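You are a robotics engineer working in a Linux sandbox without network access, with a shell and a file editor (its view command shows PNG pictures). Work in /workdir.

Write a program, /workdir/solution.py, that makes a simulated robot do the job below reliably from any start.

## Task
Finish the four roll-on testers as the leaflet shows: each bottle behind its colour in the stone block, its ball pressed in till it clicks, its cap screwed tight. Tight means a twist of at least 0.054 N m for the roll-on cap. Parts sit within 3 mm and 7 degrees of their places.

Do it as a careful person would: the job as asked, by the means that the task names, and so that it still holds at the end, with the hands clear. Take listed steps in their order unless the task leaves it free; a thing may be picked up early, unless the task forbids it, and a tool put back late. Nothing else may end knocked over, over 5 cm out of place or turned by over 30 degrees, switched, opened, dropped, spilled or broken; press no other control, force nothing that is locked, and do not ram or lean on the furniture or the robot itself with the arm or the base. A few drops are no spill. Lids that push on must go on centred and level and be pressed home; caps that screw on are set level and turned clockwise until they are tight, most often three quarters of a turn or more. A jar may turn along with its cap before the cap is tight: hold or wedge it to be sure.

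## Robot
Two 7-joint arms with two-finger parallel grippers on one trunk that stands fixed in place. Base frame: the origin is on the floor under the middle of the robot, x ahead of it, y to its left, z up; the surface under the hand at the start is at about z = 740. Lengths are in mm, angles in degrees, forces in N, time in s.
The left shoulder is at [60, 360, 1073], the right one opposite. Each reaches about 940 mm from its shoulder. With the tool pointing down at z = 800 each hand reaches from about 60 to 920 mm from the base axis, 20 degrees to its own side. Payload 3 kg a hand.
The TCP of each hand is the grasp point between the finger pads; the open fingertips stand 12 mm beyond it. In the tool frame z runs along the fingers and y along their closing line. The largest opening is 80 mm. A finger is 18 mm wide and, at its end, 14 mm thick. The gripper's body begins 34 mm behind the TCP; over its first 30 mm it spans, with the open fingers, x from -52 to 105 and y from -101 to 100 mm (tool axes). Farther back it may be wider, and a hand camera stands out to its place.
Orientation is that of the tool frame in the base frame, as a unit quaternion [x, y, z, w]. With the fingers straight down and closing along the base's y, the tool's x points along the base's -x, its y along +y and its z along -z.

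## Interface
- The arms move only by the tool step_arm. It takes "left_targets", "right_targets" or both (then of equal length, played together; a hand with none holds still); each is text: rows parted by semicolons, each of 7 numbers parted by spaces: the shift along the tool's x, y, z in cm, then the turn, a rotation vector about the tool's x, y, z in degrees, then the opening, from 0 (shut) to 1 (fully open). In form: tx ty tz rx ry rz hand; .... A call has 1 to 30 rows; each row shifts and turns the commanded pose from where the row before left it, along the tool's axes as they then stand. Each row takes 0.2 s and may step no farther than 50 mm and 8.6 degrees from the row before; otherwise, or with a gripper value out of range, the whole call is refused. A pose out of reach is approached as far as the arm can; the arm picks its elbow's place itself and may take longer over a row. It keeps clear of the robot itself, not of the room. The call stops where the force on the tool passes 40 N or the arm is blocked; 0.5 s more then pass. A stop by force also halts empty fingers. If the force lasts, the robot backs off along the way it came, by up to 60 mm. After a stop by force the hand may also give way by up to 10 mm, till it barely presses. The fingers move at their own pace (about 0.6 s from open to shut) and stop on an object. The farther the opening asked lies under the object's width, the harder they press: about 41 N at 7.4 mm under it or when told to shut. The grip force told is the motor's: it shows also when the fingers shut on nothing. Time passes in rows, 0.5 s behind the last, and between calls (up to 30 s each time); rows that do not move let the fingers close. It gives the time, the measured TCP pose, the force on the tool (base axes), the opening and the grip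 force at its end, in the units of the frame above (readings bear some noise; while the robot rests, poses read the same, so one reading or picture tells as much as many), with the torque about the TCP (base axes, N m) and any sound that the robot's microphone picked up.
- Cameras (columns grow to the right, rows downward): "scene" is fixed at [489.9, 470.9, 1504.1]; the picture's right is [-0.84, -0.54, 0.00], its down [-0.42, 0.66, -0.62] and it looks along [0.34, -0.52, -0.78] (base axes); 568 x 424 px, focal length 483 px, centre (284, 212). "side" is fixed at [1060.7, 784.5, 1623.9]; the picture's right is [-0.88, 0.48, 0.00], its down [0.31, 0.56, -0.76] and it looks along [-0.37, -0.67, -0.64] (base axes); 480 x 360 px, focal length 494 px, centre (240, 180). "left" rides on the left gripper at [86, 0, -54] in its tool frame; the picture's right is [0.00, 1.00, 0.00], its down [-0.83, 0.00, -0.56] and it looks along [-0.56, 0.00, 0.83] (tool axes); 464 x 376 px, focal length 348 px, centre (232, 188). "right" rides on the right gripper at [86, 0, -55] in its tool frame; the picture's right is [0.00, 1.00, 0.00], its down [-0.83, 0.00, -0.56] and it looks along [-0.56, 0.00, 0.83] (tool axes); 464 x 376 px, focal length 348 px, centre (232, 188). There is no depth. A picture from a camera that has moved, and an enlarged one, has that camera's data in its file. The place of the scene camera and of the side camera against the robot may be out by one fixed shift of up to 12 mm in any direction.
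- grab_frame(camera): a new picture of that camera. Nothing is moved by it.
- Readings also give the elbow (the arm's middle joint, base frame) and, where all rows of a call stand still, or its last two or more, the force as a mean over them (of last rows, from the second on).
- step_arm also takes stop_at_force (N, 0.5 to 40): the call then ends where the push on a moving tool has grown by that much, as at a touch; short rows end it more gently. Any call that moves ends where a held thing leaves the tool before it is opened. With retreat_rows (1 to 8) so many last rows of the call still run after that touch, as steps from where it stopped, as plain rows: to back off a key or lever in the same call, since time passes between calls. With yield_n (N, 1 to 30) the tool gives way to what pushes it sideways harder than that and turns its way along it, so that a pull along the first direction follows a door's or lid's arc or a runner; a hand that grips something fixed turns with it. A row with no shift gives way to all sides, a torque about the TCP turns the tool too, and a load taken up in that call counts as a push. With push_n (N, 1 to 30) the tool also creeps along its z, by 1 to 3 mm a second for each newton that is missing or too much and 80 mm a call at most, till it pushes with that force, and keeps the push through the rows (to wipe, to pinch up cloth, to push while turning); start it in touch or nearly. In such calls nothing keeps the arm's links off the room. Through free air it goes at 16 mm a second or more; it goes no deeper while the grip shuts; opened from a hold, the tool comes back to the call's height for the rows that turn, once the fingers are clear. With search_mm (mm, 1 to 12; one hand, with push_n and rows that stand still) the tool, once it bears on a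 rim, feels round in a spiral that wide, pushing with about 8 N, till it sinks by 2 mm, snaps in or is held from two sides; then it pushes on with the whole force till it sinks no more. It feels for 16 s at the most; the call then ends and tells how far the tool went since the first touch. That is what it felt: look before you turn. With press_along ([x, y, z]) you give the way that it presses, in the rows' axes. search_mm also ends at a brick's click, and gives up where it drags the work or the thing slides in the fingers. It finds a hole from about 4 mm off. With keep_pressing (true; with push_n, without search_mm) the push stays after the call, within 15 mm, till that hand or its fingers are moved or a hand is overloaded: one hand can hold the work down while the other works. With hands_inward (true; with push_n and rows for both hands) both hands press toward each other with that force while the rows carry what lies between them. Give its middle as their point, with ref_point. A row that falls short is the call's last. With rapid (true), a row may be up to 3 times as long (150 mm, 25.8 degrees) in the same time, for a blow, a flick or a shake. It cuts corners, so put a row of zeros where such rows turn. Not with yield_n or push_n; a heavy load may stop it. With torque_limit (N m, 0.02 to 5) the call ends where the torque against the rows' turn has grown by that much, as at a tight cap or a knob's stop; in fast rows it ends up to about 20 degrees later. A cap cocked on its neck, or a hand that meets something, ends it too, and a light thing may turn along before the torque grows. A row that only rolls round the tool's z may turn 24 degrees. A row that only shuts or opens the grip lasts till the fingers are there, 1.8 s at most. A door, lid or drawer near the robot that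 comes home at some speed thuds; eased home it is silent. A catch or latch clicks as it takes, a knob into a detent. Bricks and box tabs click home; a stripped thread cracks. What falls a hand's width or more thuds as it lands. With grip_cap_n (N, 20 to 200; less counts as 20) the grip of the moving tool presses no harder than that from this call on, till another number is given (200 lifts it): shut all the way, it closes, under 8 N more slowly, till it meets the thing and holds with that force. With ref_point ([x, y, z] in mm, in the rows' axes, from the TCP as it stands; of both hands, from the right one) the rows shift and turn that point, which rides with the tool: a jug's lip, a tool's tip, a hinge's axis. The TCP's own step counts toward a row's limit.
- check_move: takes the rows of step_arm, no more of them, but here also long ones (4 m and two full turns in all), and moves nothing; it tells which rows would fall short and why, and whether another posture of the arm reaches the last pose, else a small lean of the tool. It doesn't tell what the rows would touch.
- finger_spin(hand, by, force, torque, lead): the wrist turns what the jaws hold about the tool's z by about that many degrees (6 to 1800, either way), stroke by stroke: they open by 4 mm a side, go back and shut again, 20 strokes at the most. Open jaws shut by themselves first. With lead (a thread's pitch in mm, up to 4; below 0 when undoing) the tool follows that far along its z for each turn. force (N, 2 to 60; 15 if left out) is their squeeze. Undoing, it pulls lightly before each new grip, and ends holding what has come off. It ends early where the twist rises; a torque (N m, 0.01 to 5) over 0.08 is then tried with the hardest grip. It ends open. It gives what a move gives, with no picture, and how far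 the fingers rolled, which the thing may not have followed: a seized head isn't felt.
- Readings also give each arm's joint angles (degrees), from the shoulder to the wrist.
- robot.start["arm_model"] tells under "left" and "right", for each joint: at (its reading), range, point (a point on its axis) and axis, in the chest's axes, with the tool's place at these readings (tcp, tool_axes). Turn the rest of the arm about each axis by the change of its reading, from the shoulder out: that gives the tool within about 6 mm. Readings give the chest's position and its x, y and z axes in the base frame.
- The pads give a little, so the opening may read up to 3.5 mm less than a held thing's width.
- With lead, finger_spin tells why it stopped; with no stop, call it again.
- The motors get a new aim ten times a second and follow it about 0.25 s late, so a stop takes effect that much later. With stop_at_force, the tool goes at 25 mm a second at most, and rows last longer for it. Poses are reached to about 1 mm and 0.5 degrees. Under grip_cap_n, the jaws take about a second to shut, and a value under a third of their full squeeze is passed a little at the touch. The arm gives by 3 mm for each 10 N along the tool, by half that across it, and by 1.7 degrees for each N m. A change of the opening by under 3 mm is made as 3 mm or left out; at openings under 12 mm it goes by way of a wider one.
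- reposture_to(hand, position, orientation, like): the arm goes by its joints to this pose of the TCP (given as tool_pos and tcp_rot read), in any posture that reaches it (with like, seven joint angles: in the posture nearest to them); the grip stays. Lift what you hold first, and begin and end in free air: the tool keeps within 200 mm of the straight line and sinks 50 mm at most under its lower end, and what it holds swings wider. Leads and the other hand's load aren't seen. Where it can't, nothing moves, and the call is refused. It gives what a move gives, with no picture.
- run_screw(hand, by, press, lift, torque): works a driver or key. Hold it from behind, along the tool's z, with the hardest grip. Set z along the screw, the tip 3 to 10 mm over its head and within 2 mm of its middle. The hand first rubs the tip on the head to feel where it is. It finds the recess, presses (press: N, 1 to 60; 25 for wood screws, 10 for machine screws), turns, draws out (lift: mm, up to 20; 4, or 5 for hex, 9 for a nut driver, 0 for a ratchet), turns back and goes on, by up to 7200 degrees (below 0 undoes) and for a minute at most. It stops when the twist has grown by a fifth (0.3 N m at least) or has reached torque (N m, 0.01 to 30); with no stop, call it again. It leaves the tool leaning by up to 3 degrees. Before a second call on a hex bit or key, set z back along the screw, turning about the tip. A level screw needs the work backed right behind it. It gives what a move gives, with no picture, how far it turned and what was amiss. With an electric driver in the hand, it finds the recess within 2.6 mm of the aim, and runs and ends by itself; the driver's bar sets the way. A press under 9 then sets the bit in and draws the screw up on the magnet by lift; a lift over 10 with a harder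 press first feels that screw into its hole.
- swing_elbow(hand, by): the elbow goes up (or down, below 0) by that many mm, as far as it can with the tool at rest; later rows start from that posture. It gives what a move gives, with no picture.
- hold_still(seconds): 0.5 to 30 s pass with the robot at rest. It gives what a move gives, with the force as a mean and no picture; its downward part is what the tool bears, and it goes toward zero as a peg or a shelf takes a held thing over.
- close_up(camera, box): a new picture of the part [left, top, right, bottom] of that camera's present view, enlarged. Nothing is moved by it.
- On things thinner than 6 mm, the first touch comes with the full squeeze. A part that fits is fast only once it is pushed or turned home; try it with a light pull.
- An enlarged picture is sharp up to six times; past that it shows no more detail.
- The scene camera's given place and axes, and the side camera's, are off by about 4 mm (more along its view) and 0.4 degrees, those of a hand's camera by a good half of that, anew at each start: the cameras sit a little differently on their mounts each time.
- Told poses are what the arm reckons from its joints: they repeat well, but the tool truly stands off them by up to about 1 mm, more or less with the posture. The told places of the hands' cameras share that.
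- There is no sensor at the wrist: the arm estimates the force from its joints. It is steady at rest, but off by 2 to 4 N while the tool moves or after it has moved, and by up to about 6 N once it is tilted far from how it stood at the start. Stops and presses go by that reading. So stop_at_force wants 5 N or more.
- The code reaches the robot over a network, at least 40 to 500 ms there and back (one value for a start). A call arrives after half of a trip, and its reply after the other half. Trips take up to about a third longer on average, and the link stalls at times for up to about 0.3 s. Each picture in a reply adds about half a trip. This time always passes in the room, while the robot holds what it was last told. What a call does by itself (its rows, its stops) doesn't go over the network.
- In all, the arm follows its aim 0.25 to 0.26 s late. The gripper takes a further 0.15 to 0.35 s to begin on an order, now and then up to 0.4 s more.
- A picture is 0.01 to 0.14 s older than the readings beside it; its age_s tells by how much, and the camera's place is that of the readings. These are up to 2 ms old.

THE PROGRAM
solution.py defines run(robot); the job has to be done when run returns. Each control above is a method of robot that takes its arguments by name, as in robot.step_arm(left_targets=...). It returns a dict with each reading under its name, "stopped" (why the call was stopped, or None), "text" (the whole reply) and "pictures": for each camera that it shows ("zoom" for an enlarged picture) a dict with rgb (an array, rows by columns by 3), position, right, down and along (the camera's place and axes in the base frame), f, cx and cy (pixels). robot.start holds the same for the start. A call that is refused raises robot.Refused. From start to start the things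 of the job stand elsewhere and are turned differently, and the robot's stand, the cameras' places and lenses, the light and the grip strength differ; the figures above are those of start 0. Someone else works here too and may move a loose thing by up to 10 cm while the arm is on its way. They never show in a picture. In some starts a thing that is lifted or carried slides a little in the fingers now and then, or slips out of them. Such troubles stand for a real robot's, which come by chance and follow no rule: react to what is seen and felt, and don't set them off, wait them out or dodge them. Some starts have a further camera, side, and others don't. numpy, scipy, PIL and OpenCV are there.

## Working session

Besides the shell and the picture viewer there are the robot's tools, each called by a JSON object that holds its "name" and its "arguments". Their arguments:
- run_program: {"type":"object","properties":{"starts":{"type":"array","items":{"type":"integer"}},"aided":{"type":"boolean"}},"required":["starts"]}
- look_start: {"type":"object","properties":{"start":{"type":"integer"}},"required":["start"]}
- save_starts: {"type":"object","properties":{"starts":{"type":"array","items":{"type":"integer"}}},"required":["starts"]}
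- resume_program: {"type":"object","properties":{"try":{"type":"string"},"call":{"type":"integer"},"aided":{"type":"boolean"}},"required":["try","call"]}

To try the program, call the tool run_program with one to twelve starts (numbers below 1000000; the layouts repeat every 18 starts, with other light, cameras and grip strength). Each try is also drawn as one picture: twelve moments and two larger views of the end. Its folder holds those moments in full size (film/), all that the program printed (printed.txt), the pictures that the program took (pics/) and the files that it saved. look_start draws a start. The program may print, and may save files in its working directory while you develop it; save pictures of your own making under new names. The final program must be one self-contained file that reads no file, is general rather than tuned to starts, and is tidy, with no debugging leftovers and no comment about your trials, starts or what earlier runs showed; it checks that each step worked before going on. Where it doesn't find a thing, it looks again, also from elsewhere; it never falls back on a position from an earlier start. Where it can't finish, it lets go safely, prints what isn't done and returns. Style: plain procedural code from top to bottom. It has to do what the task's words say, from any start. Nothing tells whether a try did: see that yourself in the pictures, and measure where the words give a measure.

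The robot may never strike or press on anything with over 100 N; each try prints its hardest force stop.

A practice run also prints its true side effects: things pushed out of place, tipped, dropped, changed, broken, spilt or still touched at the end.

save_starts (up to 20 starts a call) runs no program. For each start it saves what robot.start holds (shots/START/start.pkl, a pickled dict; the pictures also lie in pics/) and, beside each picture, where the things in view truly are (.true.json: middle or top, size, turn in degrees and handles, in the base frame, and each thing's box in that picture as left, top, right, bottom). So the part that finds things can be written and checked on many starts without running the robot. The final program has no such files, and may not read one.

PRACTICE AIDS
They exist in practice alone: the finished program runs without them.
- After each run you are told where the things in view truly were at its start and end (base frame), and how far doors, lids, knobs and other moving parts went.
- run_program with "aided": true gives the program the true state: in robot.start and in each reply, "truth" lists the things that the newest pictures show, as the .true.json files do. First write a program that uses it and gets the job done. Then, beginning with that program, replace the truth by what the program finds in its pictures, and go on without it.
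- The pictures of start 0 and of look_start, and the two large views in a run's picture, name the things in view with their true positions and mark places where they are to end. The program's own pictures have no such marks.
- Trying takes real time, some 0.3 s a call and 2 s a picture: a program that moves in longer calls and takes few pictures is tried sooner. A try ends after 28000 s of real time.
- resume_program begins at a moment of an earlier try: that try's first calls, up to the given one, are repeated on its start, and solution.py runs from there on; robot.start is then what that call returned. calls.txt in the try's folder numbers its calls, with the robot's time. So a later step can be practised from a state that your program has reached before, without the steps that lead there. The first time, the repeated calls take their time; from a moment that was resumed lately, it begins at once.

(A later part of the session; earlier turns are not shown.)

```bash
cd /workdir; cat src/10_head.py src/20_motion.py
```

```text
"""Finishes four roll-on testers: bottles into the stone block, balls pressed in, caps screwed tight.

Lengths are in mm, angles in degrees, forces in N. A pose is (x, y, z, yaw, tilt) in the base frame.
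A part's pose gives its middle; its tilt is 0 when it stands and 90 or -90 when it lies.
A tool's pose gives its TCP; its tilt is 0 when the fingers point straight down, and the tilt turns it
about the fingers' closing line.
"""
import cv2
import numpy as np
from scipy.optimize import least_squares
from scipy.spatial.transform import Rotation

HANDS = ("left", "right")
SIDE = {"left": 1, "right": -1}
UP = np.array([0, 0, 1, 0, 0])
FINGERS_DOWN = np.diag([-1.0, 1.0, -1.0])

# The block's and the holder's poses give the middles of their tops, the leaflet's that of its front foot.
COLOURS = ("purple", "green", "orange", "pink")
BLOCK_SIZE = (192, 68, 28)
HOLES = np.array([[x, 10, 0] for x in (-69, -23, 23, 69)], float)
HOLE_RADIUS, HOLE_DEPTH = 10.3, 18
PATCH_Y, PATCH_SIZE = -19.5, (37.5, 20)
HOLDER_SIZE = (176, 40, 22)
SOCKETS = np.array([[x, 0, 0] for x in (-67.5, -22.5, 22.5, 67.5)], float)
LEAFLET_WIDTH, LEAFLET_DEPTH, LEAFLET_HEIGHT, LEAFLET_SLOPE = 420, 193, 265, 1.88

# Each part is round.
#   pieces  its convex pieces, each as rings of (height over its middle, radius); bands: further lines round it
#   grip    the height of the TCP over its middle
#   slide   how far it can sink in the fingers and still be held
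#   seat    the height of its middle over the block when it is home
#   entry   how far over that it first meets its seat
#   rim     how far over that it stays at the least when it has not found the way in
#   push    the force that presses it home
STEM = 8
THREAD_TURN, THREAD_RISE = 720, 6
PARTS = {
    "bottle": dict(length=70, radius=10, grip=14, slide=24, seat=17, entry=HOLE_DEPTH, rim=11, push=12,
                   pieces=[[(-35, 9.7), (-34, 10.2), (19.2, 10.2), (23.6, 7.5)],
                           [(23.6, 7.5), (27, 7.9), (32, 7.9), (35, 7.2)]], bands=[(-19.1, 10.1), (18.6, 10.1)]),
    "ball": dict(length=22, radius=7, grip=11.3, slide=9, seat=55.5, entry=STEM, rim=5, push=28,
                 pieces=[[(-3, 7.25), (6, 7.25), (9.4, 5), (11, 2)], [(-11, 5), (-3, 5.4)]], bands=[(9.4, 4.3)]),
    "cap": dict(length=29, radius=10.5, grip=10.5, slide=12, seat=56, entry=25, rim=THREAD_RISE + 3,
                pieces=[[(-14.3, 10.3), (13.5, 10.3), (14.3, 9.4)]], bands=[(-14.3, 10.3), (13.5, 10.2), (14.3, 9.4)]),
}
AREA = ((330, 960), (-520, 470))


class Trouble(Exception):
    """A step did not go as it should."""


def turn_of(pose):
    """Rotation matrices of one pose or of an array of poses."""
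    pose = np.asarray(pose, float)
    yaw, tilt = np.radians(pose[..., 3]), np.radians(pose[..., 4])
    cy, sy, ct, st = np.cos(yaw), np.sin(yaw), np.cos(tilt), np.sin(tilt)
    rows = [cy * ct, -sy, -cy * st, sy * ct, cy, -sy * st, st, 0 * st, ct]
    return np.stack(rows, -1).reshape(*pose.shape[:-1], 3, 3)


def to_base(pose, points):
    """Points given in the frame of a pose (or of each of many poses), in the base frame."""
    pose = np.asarray(pose, float)
    return np.atleast_2d(points) @ np.swapaxes(turn_of(pose), -1, -2) + pose[..., None, :3]


def to_frame(pose, points):
    return (points - pose[:3]) @ turn_of(pose)


def lies(part):
    return abs(abs(part["pose"][4]) - 90) < 45


def wrap(angle):
    return (angle + 180) % 360 - 180


def bearing(vector):
    return np.degrees(np.arctan2(vector[..., 1], vector[..., 0]))


def elevation(vector):
    return np.degrees(np.arctan2(vector[..., 2], np.hypot(vector[..., 0], vector[..., 1])))


def apart(one, other):
    """Distance as seen from above."""
    return np.hypot(one[..., 0] - other[..., 0], one[..., 1] - other[..., 1])


def batches(poses):
    return np.array_split(poses, len(poses) // 2000 + 1)


def grid(*axes):
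    return np.stack(np.meshgrid(*axes, indexing="ij"), -1).reshape(-1, len(axes)).astype(float)
# ---------------------------------------------------------------- moving the arms

def make_rig(robot):
    start = robot.start
    chest, axes = np.array(start["chest position"]), np.array(start["chest axes"])
    return dict(robot=robot, reply=start,
                shoulder={hand: chest + start["arm_model"][hand]["point"][0] @ axes for hand in HANDS},
                opening={hand: 80.0 for hand in HANDS},
                mount={hand: np.zeros(6) for hand in HANDS},
                tint={hand: None for hand in HANDS},
                load={hand: None for hand in HANDS},
                clicks=[], shunned=[])


def reading(rig, hand, name):
    return np.array(rig["reply"][f"{hand}_{name}"])


def tool_pose(rig, hand):
    """The measured pose, with the yaw counted the way the wrist has wound."""
    position = reading(rig, hand, "tool_pos")
    turn = Rotation.from_quat(reading(rig, hand, "tcp_rot")).as_matrix() @ FINGERS_DOWN
    wound = bearing(position - rig["shoulder"][hand]) + SIDE[hand] * reading(rig, hand, "joint angles")[6]
    yaw = wound + wrap(np.degrees(np.arctan2(-turn[0, 1], turn[1, 1])) - wound)
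    return np.array([*position, yaw, np.degrees(np.arctan2(turn[2, 0], turn[2, 2]))])


def between(start, poses, step, turn):
    """Poses from start through the given ones, at most step and turn from each other."""
    path = []
    for pose in poses:
        gap = pose - start
        count = int(np.ceil(max(np.linalg.norm(gap[:3]) / step, np.hypot(*gap[3:]) / turn)))
        path += [start + gap * (k + 1) / count for k in range(count)]
        start = pose
    return np.array(path or [start])


def rows_along(rig, hand, path):
    """The rows that take the tool from where it stands along a path."""
    position = reading(rig, hand, "tool_pos")
    facing = Rotation.from_quat(reading(rig, hand, "tcp_rot")).as_matrix()
    rows = []
    for pose in path:
        turn = turn_of(pose) @ FINGERS_DOWN
        rows.append([*(pose[:3] - position) @ facing / 10,
                     *Rotation.from_matrix(facing.T @ turn).as_rotvec(degrees=True)])
        position, facing = pose[:3], turn
    return rows


def as_targets(rig, hand, rows):
    opening = rig["opening"][hand] / 80
    return {f"{hand}_targets": ";".join(" ".join(f"{value:.4f}" for value in (*row, opening)) for row in rows)}


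def play(rig, hand, rows, **options):
    """Plays rows and notes where the hand was when something clicked; gives the reason if they were stopped."""
    for first in range(0, len(rows), 30):
        rig["reply"] = rig["robot"].step_arm(**as_targets(rig, hand, rows[first:first + 30]), **options)
        if any(sound in str(rig["reply"].get("heard")) for sound in ("snap", "click")):
            rig["clicks"].append(reading(rig, hand, "tool_pos"))
        if rig["reply"]["stopped"]:
            break
    return rig["reply"]["stopped"]


def still(count):
    return [[0] * 6] * count


def move(rig, hand, poses, tolerance=0.8, **options):
    """Goes through the poses in free air and makes sure of the last one."""
    for _ in range(3):
        path = between(tool_pose(rig, hand), poses, 45, 8)
        stopped = play(rig, hand, rows_along(rig, hand, path) + still(1), **options)
        if stopped:
            raise Trouble(f"the {hand} arm was stopped: {stopped}")
        miss = tool_pose(rig, hand) - poses[-1]
        off, turned = np.linalg.norm(miss[:3]), np.hypot(*miss[3:])
        if off < tolerance and turned < tolerance:
            return
        if off > 20 or turned > 6:
            break
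        poses = poses[-1:]
    if off > 2.5 or turned > 2:
        raise Trouble(f"the {hand} arm fell short by {off:.0f} mm and {turned:.0f} degrees")


def rows_up(rig, hand, rise, step):
    """Rows that go straight up (or down, below 0), whatever small error the pose has."""
    count = int(np.ceil(abs(rise) / step))
    upward = Rotation.from_quat(reading(rig, hand, "tcp_rot")).inv().apply([0, 0, rise / count / 10])
    return [[*upward, 0, 0, 0]] * count


def set_opening(rig, hand, opening):
    """Opens or shuts the fingers; gives the opening that they reach."""
    rig["opening"][hand] = float(opening)
    play(rig, hand, still(3))
    return reading(rig, hand, "opening")


def can_reach(rig, hand, poses):
    start = tool_pose(rig, hand)
    for step, turn in ((100, 20), (200, 40), (400, 80)):
        path = between(start, poses, step, turn)
        if len(path) <= 30:
            break
    try:
        verdict = rig["robot"].check_move(**as_targets(rig, hand, rows_along(rig, hand, path)))
    except rig["robot"].Refused:
        return False
    return not verdict.get(f"{hand} hand would fall short")


# ---------------------------------------------------------------- keeping clear of things

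def box_points(xs, ys, zs, spacing):
    """Points on the faces of a box."""
    axes = [np.linspace(low, high, int(np.ceil((high - low) / spacing)) + 1) for low, high in (xs, ys, zs)]
    points = grid(*axes)
    return points[((points == points.min(0)) | (points == points.max(0))).any(1)]


FAR = 40.0
PARKED = (420, 350, 320, -45, 0)
CAMERA = np.array([86, 0, -54])
WRIST = box_points((-1, 1), (-1, 1), (-1, 1), 0.5)
WRIST *= 65 / np.linalg.norm(WRIST, axis=1, keepdims=True)


def hand_points(opening):
    """Points on the fingers, and on the rest of the hand with its camera and wrist, in the tool frame."""
    finger = np.vstack([box_points((-9, 9), (0, 14), (-9, 12), 6), box_points((-10, 10), (0, 20), (-22, -14), 7),
                        box_points((-10, 10), (0, 26), (-34, -26), 7)]) + [0, opening / 2, 0]
    rest = [box_points((-22, 22), (-101, 101), (-50, -34), 11), box_points((-32, 32), (-101, 101), (-115, -60), 22),
            box_points((-52, -28), (-15, 15), (-85, -47), 12), box_points((72, 114), (-18, 18), (-90, -48), 11),
            box_points((40, 72), (-8, 8), (-115, -80), 16), box_points((-55, 55), (-95, 95), (-160, -120), 28),
            box_points((-50, 50), (-50, 50), (-260, -180), 33)]
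    return np.vstack([finger, finger * [1, -1, 1]]), np.vstack(rest)


def ring_points(rings, count):
    angles = np.linspace(0, 2 * np.pi, count, endpoint=False)
    return np.array([[r * np.cos(a), r * np.sin(a), s] for s, r in rings for a in angles])


def prism(pose, half_x, half_y, radius, top, slope=0.0):
    """An obstacle: a rounded rectangle on the table, raised to a top that may rise along its y."""
    return dict(pose=np.array([*pose[:2], 0, pose[3], 0]), half=(half_x, half_y), radius=radius, top=top, slope=slope)


def part_prism(part):
    length, radius, pose = PARTS[part["kind"]]["length"], PARTS[part["kind"]]["radius"], part["pose"]
    if abs(abs(pose[4]) - 90) > 45:
        return prism(pose, 0, 0, radius, pose[2] + length / 2)
    return prism(pose, length / 2, radius, 0, pose[2] + radius)


def leaflet_middle(world):
    return np.array([*to_base(world["leaflet"], [0, LEAFLET_DEPTH / 2, 0])[0], *world["leaflet"][3:]])


def obstacles(world, but=()):
    """All that stands on the table, without the parts in but. What lies beside the searched area counts as taken."""
    found = [part_prism(part) for part in world["loose"] + fitted_parts(world)
             if not any(apart(part["pose"], other["pose"]) < 6 for other in but)]
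    for name, size in (("block", BLOCK_SIZE), ("holder", HOLDER_SIZE)):
        if world[name] is not None:
            found.append(prism(world[name], size[0] / 2, size[1] / 2, 0, world[name][2]))
    found += [prism([650, limit + np.sign(limit) * 100, 0, 0], 400, 100, 0, world["table"] + 110) for limit in AREA[1]]
    if world["leaflet"] is not None:
        found.append(prism(leaflet_middle(world), LEAFLET_WIDTH / 2, LEAFLET_DEPTH / 2, 0,
                           world["table"] + LEAFLET_HEIGHT, LEAFLET_SLOPE))
    return found


def distance_to(thing, table, points):
    """For each set of points, the least distance to an obstacle, as far as FAR."""
    low, high = points.min((0, 1)), points.max((0, 1))
    span = np.hypot(*thing["half"]) + thing["radius"] + FAR
    if thing["top"] + FAR < low[2] or apart(np.clip(thing["pose"][:3], low, high), thing["pose"]) > span:
        return np.full(len(points), FAR)
    local = to_frame(thing["pose"], points)
    beside = np.hypot(*[np.maximum(np.abs(local[..., k]) - thing["half"][k], 0) for k in (0, 1)]) - thing["radius"]
    above = local[..., 2] - thing["top"]
    if thing["slope"]:
        face = table + thing["slope"] * (local[..., 1] + thing["half"][1])
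        above = np.maximum(above, (local[..., 2] - face) / np.hypot(1, thing["slope"]))
    return np.minimum(np.hypot(np.maximum(beside, 0), np.maximum(above, 0)).min(1), FAR)


def clearances(rig, hand, world, poses, opening, but=(), load=None):
    """How far the hand, with what it holds, stays from the table and each obstacle (columns) at each pose (rows)."""
    poses = np.atleast_2d(poses)
    fingers, rest = [to_base(poses, points @ FINGERS_DOWN) for points in hand_points(opening)]
    rest = np.concatenate([rest, wrist_point(rig, hand, poses)[:, None] + WRIST], 1)
    if load is not None:
        rest = np.concatenate([rest, to_base(held_pose(poses, load), ring_points(sum(PARTS[load["kind"]]["pieces"], []), 12))], 1)
    gaps = [np.minimum(distance_to(thing, world["table"], fingers), distance_to(thing, world["table"], rest) * 0.7)
            for thing in obstacles(world, but)]
    return np.column_stack(gaps + [(rest[..., 2].min(1) - world["table"]) * 0.7])


def wrist_point(rig, hand, poses):
    """Where the forearm ends: behind the tool, and off its axis toward the shoulder."""
    axis = turn_of(poses)[..., 2]
    behind = poses[..., :3] + 207 * axis
    inward = rig["shoulder"][hand] - behind
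    inward -= axis * (inward * axis).sum(-1, keepdims=True)
    return behind + 88 * inward / np.linalg.norm(inward, axis=-1, keepdims=True)


def elbow_side(rig, hand, poses):
    """About how far the elbow stands out to its side. It follows a hand that leans outward, or outward and back."""
    ahead = poses[..., :3] - rig["shoulder"][hand]
    lean = np.radians(poses[..., 3] + 180 * (poses[..., 4] > 0) - bearing(ahead))
    swing = np.clip(3 * SIDE[hand] * np.sin(lean), 0, 1) * (180 - 72 * np.cos(lean))
    return SIDE[hand] * (poses[..., 1] - ahead[..., 1] * 2 / 3) + swing * np.abs(np.sin(np.radians(poses[..., 4])))


def slack(rig, hand, poses):
    """How far each pose lies inside the arm's reach, the wrist's winding and the room; below 0, it lies outside."""
    wrist = wrist_point(rig, hand, poses)
    stretch = np.linalg.norm(wrist - rig["shoulder"][hand], axis=-1)
    wound = SIDE[hand] * (poses[..., 3] - bearing(poses[..., :3] - rig["shoulder"][hand]))
    return np.min([715 - stretch, stretch - 280 - 3 * np.abs(poses[..., 4]), 3 * (105 - wound), 3 * (wound + 195),
                   480 - np.abs(wrist[..., 1]), 440 - elbow_side(rig, hand, poses)], 0)


def is_far(start, end):
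    return apart(start, end) > 60 or np.abs(end - start)[3:].max() > 30


def route(rig, hand, world, start, end, load=None):
    """Poses that lead from start to end: up, across over all that is in the way, and down.

    A much tilted tool is set upright for a long way, on which it would swing the elbow."""
    opening = load["width"] if load else max(rig["opening"][hand], 40)
    sag = 0.7 * PARTS[load["kind"]]["slide"] if load else 0
    for level in np.arange(world["table"] + 110, world["table"] + 420, 20):
        corners = [pose + UP * max(level - pose[2], 0) for pose in (start, start, end, end)]
        for corner in corners[1:3]:
            if is_far(start, end) and abs(corner[4]) > 25 and slack(rig, hand, corner * [1, 1, 1, 1, 0]) > 0:
                corner[4] = 0
        way = between(corners[0], corners, 15, 8) - UP * sag
        if clearances(rig, hand, world, way, opening, load=load).min() > 12:
            break
    return corners + [end]


def straighten(rig, hand, pose):
    """If the elbow has wandered sideways, toward a wall perhaps, brings it back with the tool over this free pose."""
    joints = reading(rig, hand, "joint angles")
    if -5 < joints[2] < 20 or joints[5] < 20:
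        return
    move(rig, hand, [pose + UP * 30], tolerance=5)
    like = reading(rig, hand, "joint angles")
    like[[0, 2]] += 1.5 * (like[2] - 6) * np.array([1, -1])
    try:
        rig["reply"] = rig["robot"].reposture_to(hand=hand, position=rig["reply"][f"{hand}_tool_pos"],
                                                 orientation=rig["reply"][f"{hand}_tcp_rot"], like=like.tolist())
    except rig["robot"].Refused:
        rig["reply"] = rig["robot"].swing_elbow(hand=hand, by=100)


def travel(rig, hand, world, pose, tolerance=0.8):
    """Takes the hand to a pose over all that is in the way, with the elbow set right before the tool tilts."""
    start, load = tool_pose(rig, hand), rig["load"][hand]
    if is_far(start, pose):
        up, leaving, arriving, over, _ = route(rig, hand, world, start, pose, load)
        if leaving[4] != up[4]:
            move(rig, hand, [up, leaving], tolerance=5)
        straighten(rig, hand, leaving)
        if arriving[4] != over[4]:
            move(rig, hand, [leaving, arriving], tolerance=5)
            straighten(rig, hand, arriving)
    move(rig, hand, route(rig, hand, world, tool_pose(rig, hand), pose, load), tolerance=tolerance)


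def mirrored(hand, world, pose):
    """A pose given for the left hand and over the table, for either hand."""
    return np.array(pose, float) * [1, SIDE[hand], 1, SIDE[hand], 1] + UP * world["table"]


def park(rig, hand, world):
    pose = mirrored(hand, world, PARKED)
    if np.abs(tool_pose(rig, hand) - pose).max() > 10:
        travel(rig, hand, world, pose, tolerance=5)


def other(hand):
    return HANDS[1 - HANDS.index(hand)]


def held_pose(tool, load):
    """The pose of a held part. A load keeps the part's middle, turn and tilt as seen from the tool's pose.

    A part held by its ends (with a turn) only rolls when the tool tilts."""
    tool = np.asarray(tool, float)
    middle = to_base(tool, load["offset"])[..., 0, :]
    return np.concatenate([middle, tool[..., 3:] * [1, not load["turn"]] + [load["turn"], load["tilt"]]], -1)


def seat_pose(world, slot, kind):
    """Where a part sits when it is home."""
    return np.array([*to_base(world["block"], HOLES[slot] + [0, 0, PARTS[kind]["seat"]])[0], 0, 0])


def fitted_parts(world):
    return [dict(kind=kind, colour=COLOURS[slot], pose=seat_pose(world, slot, kind) + UP * rise)
            for slot, stack in enumerate(world["stacks"]) for kind, rise in stack.items()]
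```

```bash
cd /workdir; cat src/50_plan.py
```

```text
# ---------------------------------------------------------------- choosing how to hold a part

YAWS = np.arange(-240, 241, 15)
TILTS = (0, 8, -8, 16, -16, 24, -24, 32, -32, 45, -45)
OPEN_BY = 14
CAP_SLANT = 8  # The fingers cross a cap at this angle at least: in line with the pads' grooves its ribs can jam.


def approach_opening(kind):
    return 2 * PARTS[kind]["radius"] + OPEN_BY


def windings(yaw):
    return wrap(yaw) + np.array([-360, 0, 360])


def pad_drop(tilt):
    """How far the fingertips reach under the TCP."""
    return 12 * np.cos(np.radians(tilt)) + 9 * abs(np.sin(np.radians(tilt)))


def grasp_pose(part, yaw, tilt, shift=0, open_by=OPEN_BY, skew=0):
    """The tool's pose round a part, and the load that this grip gives.

    A lying part is held by its sides or by its ends, as the yaw has it. shift moves the pads along their width;
    skew is the angle by which the fingers turn the part as they shut."""
    shape, pose = PARTS[part["kind"]], part["pose"] + [0, 0, 0, skew, 0]
    width, turn = 2 * shape["radius"], 0
    if lies(part):
        quarters = round((yaw - pose[3]) / 90)
        yaw, rise = pose[3] + 90 * quarters, max(pad_drop(tilt) + 2.5 - shape["radius"], 0)
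        if quarters % 2:
            width, turn = shape["length"], -90 * quarters
            point = backed_off(np.array([*pose[:3], yaw, tilt]), rise)[:3]
        else:
            pose[3:] = yaw, wrap(pose[4] * (-1) ** (quarters // 2))
            point, shift = to_base(pose, [0, 0, shape["grip"] - 4 + shift])[0] + [0, 0, rise], 0
    else:
        pose[3] = yaw
        point = pose[:3] + [0, 0, shape["grip"]]
        if part["kind"] == "ball":
            point[2] += pad_drop(tilt) - pad_drop(0) - (abs(pose[4]) > 90) * (STEM - 1)
    tool = np.array([*to_base([*point, yaw, 0], [shift, 0, 0])[0], yaw, tilt])
    return tool, dict(kind=part["kind"], colour=part.get("colour"), width=width, opening=width + open_by,
                      offset=to_frame(tool, pose[:3]), turn=turn, tilt=pose[4] - tilt * (not turn))


def release_pose(goal, load, yaw):
    """The tool's pose that brings a load to the goal."""
    tool = np.array([0, 0, 0, yaw, wrap(goal[4] - load["tilt"])], float)
    tool[:3] = goal[:3] - to_base(tool, load["offset"])[0]
    return tool


def backed_off(poses, rise):
    """Poses drawn back along the fingers till they stand higher by rise."""
    axis = turn_of(poses)[..., 2]
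    return poses + np.concatenate([axis * rise / axis[..., 2:], 0 * poses[..., 3:]], -1)


def look_rise(part):
    """How far over its grip the hand stands to look at a part."""
    return 50 if part["kind"] == "bottle" and not lies(part) else 38


def place_rise(kind):
    """How far over its place a held part waits while the hand looks."""
    return PARTS[kind]["entry"] + 28


def sight_costs(world, waiting, part, but):
    """What it costs that the hand's camera sees a part past other things, or too steeply to see its side."""
    foot = np.append(part["pose"][:2], min(part["pose"][2], world["table"] + 35))
    sights = to_base(waiting, CAMERA @ FINGERS_DOWN) - foot
    lines = foot + sights * np.linspace(0.2, 0.7, 8)[:, None]
    hidden = sum(0.8 * np.maximum(12 - distance_to(thing, world["table"], lines), 0) for thing in obstacles(world, but))
    return hidden + (not lies(part)) * np.maximum(elevation(sights[:, 0]) - 64, 0)


def pose_costs(rig, hand, world, poses, part, but, rise, opening, load=None):
    """What speaks against each pose round a part (infinite where it cannot be), and against the view from over it."""
    waiting = backed_off(poses, rise)
    room = np.minimum(slack(rig, hand, poses), slack(rig, hand, waiting))
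    costs = np.full((2, len(poses)), np.inf)
    inside = room > 0
    if inside.any():
        poses, waiting = poses[inside], waiting[inside]
        gaps = np.minimum(clearances(rig, hand, world, poses, opening, but),
                          clearances(rig, hand, world, waiting, opening, but, load))
        if abs(poses[0, 4]) > 10:
            gaps = np.minimum(gaps, clearances(rig, hand, world, (poses + waiting) / 2, opening, but))
        tight = np.where(gaps > 1.8, 3 * np.maximum(20 / np.maximum(gaps, 1) - 1, 0), np.inf).sum(1)
        wound = SIDE[hand] * (poses[:, 3] - bearing(poses[:, :3] - rig["shoulder"][hand]))
        awkward = 0.4 * np.maximum(30 - room[inside], 0) + 0.01 * np.abs(wound)
        tilted = 0.15 * np.abs(poses[:, 4]) + 0.003 * poses[:, 4] ** 2
        failed = sum(12 * (apart(poses, pose) < 40) * (np.abs(poses[:, 3] - pose[3]) < 25) for pose in rig["shunned"])
        costs[:, inside] = tight + awkward + tilted, sight_costs(world, waiting, part, but) + failed
    return costs


def usual_grips(part):
    """Ways to hold a part, each as the tool's yaws followed by the further arguments of grasp_pose."""
    if lies(part):
        grips = [(windings(part["pose"][3] + turn), tilt) for turn in (0, 180) for tilt in range(-50, 36, 5)]
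    else:
        grips = [(YAWS, tilt) for tilt in TILTS]
    return [grip for grip in grips if part["kind"] != "cap" or abs(grip[1]) >= CAP_SLANT]


def cramped_grips(part):
    """Ways to get a part out of a corner, with the fingers less open and off its middle."""
    if not lies(part):
        return [(*grip, shift, 8) for grip in usual_grips(part) for shift in (-5, 0, 5)]
    along = np.array([0, -0.22, -0.44]) * PARTS[part["kind"]]["length"]
    return [(windings(part["pose"][3] + turn), tilt, shift, 8) for turn in (0, 90, 180, 270) for tilt in TILTS
            for shift in ((-5, 0, 5) if turn % 180 else along) if part["kind"] != "cap" or tilt]


def skewed_grips(part):
    """Ways to take a lying part with the fingers askew to it."""
    return [(yaws + skew, tilt, shift, open_by + 6, skew) for yaws, tilt, shift, open_by in cramped_grips(part)
            for skew in (-22, 22) if lies(part)]


def grasp_options(rig, hand, world, part, grips):
    """For each grip that there is room for: the tool's poses, their costs, the load and the grip without its yaws."""
    for yaws, *grip in grips:
        poses, loads = zip(*[grasp_pose(part, yaw, *grip) for yaw in yaws])
        costs = pose_costs(rig, hand, world, np.array(poses), part, [part], look_rise(part), loads[0]["opening"])
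        if np.isfinite(costs).any():
            yield np.array(poses), costs, loads[0], grip


def release_options(rig, hand, world, load, goal, but):
    """The tool's poses that bring a load to the goal, and their costs."""
    yaws = YAWS
    if abs(goal[4]) == 90:
        goal = facing_as(goal, load)
        yaws = windings(goal[3] - load["turn"])
    poses = np.array([release_pose(goal, load, yaw) for yaw in yaws])
    if abs(poses[0, 4]) > 65:
        return poses, np.full(len(poses), np.inf)
    placed, rise = dict(kind=load["kind"], pose=goal), place_rise(load["kind"])
    return poses, pose_costs(rig, hand, world, poses, placed, but + [placed], rise, load["opening"], load).sum(0)


def plans_for(rig, world, part, goals, grips=usual_grips):
    """Ways to take the part to one of the goals, the best first."""
    plans = []
    for hand in HANDS if goals else ():
        for grasps, grasp_costs, load, grip in grasp_options(rig, hand, world, part, grips(part)):
            for goal in goals:
                releases, release_costs = release_options(rig, hand, world, load, goal, [part])
                costs = grasp_costs.sum(0)[:, None] + release_costs + 0.01 * np.abs(grasps[:, None, 3] - releases[:, 3])
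                costs += 0.02 * np.maximum(-SIDE[hand] * (part["pose"][1] + goal[1]), 0)
                for _ in range(3):
                    i, j = np.unravel_index(costs.argmin(), costs.shape)
                    if np.isfinite(costs[i, j]):
                        plans.append(dict(cost=costs[i, j], hand=hand, grasp=grasps[i], release=releases[j],
                                          grip=grip, load=load, goal=goal))
                    costs[max(i - 1, 0):i + 2, max(j - 1, 0):j + 2] = np.inf
    return sorted(plans, key=lambda plan: plan["cost"])


def free_spots(world, part):
    """A few bare places with much room round them, well within reach."""
    spots = world["bare"][(np.abs(world["bare"][:, 0] - 560) < 100) & (np.abs(world["bare"][:, 1]) < 340)]
    room = np.full(len(spots), 160.0)
    for thing in obstacles(world, [part]):
        local = np.abs(to_frame(thing["pose"], spots)[:, :2])
        room = np.minimum(room, np.linalg.norm(np.maximum(local - thing["half"], 0), axis=1) - thing["radius"])
    worth, chosen = room - 0.1 * apart(spots, part["pose"]), []
    while len(chosen) < 3 and len(spots) and worth.max() > 0:
        chosen.append(spots[worth.argmax()])
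        worth[apart(spots, chosen[-1]) < 70] = 0
    return chosen


def turning_goals(world, part):
    """Places on the table for turning a part on its way: from its head onto its side, or from there onto its foot."""
    if abs(part["pose"][4]) > 135:
        return [np.array([*spot + [0, 0, 15], 0, tilt]) for spot in free_spots(world, part) for tilt in (-110, 110)]
    if lies(part) and part.get("shifted"):
        return [np.array([*spot + [0, 0, PARTS[part["kind"]]["length"] / 2], 0, 0]) for spot in free_spots(world, part)]
    return []


def roomy_goals(rig, world, part):
    """Places on the table where a part, standing or lying as it does now, is easier to take."""
    shape, spots = PARTS[part["kind"]], free_spots(world, part)
    if not lies(part):
        return [np.array([*spot + [0, 0, shape["length"] / 2], 0, round(part["pose"][4])]) for spot in spots]
    rated = []
    rest = dict(world, loose=[each for each in world["loose"] if each is not part])
    for spot in spots:
        for yaw in range(-180, 180, 30):
            laid = dict(part, pose=np.array([*spot + [0, 0, shape["radius"]], yaw, -90]))
            options = [option for hand in HANDS for option in grasp_options(rig, hand, rest, laid, [(windings(yaw), -40)])]
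            rated.append((min([costs[0].min() for _, costs, _, _ in options], default=np.inf), laid["pose"]))
    return [pose for cost, pose in sorted(rated, key=lambda pair: pair[0])[:4] if np.isfinite(cost)]


def facing_as(goal, load):
    """A lying goal, written with the tilt that the load has."""
    same = goal[4] * load["tilt"] > 0
    return goal if same else goal * [1, 1, 1, 1, -1] + [0, 0, 0, 180, 0]


def plan_lists(rig, world, part, seat):
    """Lists of plans in the order of liking: straight to the seat where that is easy, else by way of the table."""
    direct = plans_for(rig, world, part, [seat])
    yield [plan for plan in direct if plan["cost"] < 60 or part.get("shifted")]
    yield plans_for(rig, world, part, turning_goals(world, part))
    goals = roomy_goals(rig, world, part)
    yield plans_for(rig, world, part, goals)
    yield [plan for plan in direct if plan["cost"] >= 60]
    yield plans_for(rig, world, part, goals, cramped_grips)
    yield plans_for(rig, world, part, goals, skewed_grips)


def choose_plan(rig, world, part, seat):
    """The best plan that the arm can follow."""
    for plans in plan_lists(rig, world, part, seat):
        for plan in plans[:8]:
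            hand, kind = plan["hand"], part["kind"]
            park(rig, other(hand), world)
            look, waiting = backed_off(plan["grasp"], look_rise(part)), backed_off(plan["release"], place_rise(kind))
            way = route(rig, hand, world, tool_pose(rig, hand), look) + [plan["grasp"]]
            way += route(rig, hand, world, plan["grasp"], waiting, plan["load"]) + [plan["release"]]
            if can_reach(rig, hand, way):
                return plan
    raise Trouble(f"no hand has room to take the {part['kind']}")


def look_poses(rig, world, part):
    """Each hand, the handier one first, with poses from which its camera sees a part from up to three sides."""
    choices = []
    for hand in HANDS:
        poses = np.vstack([backed_off(grid(*part["pose"][:3, None], YAWS, (0, 20, -20)), rise) for rise in (60, 100)])
        costs = pose_costs(rig, hand, world, poses, part, [part], 10, 40).sum(0) + 0.1 * (poses[:, 2] - part["pose"][2])
        chosen, total = [], -0.1 * SIDE[hand] * part["pose"][1]
        for _ in range(3):
            total += min(costs.min(), 100)
            if np.isfinite(costs.min()):
                chosen.append(backed_off(poses[costs.argmin()], 10))
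                costs[np.abs(wrap(poses[:, 3] - chosen[-1][3])) < 70] = np.inf
        choices.append((total, hand, sorted(chosen, key=lambda pose: pose[3])))
    return [choice[1:] for choice in sorted(choices, key=lambda choice: choice[0])]


def best_arc(rig, world, part, counts):
    """Chooses an arc of so many poses round a part in the block.

    Gives the hand, the arc in clockwise order, and the pose over it with the best view."""
    arcs = []
    for hand in HANDS:
        far = apart(tool_pose(rig, hand), part["pose"]) > 150
        for poses, costs, _, _ in grasp_options(rig, hand, world, part, usual_grips(part)):
            for count in counts:
                room, sight = np.lib.stride_tricks.sliding_window_view(costs, count, 1)
                totals = room.max(1) + sight.min(1) + 200 / count + 3 * far
                first = totals.argmin()
                look = backed_off(poses[first + sight[first].argmin()], look_rise(part))
                arcs.append((totals[first], hand, poses[first:first + count][::-1], look))
    for cost, hand, arc, look in sorted(arcs, key=lambda arc: arc[0])[:24:3]:
        if np.isfinite(cost):
            park(rig, other(hand), world)
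            if can_reach(rig, hand, route(rig, hand, world, tool_pose(rig, hand), look) + [arc[0], arc[-1]]):
                return hand, arc, look
    raise Trouble(f"no hand has room round the {part['kind']}")
```

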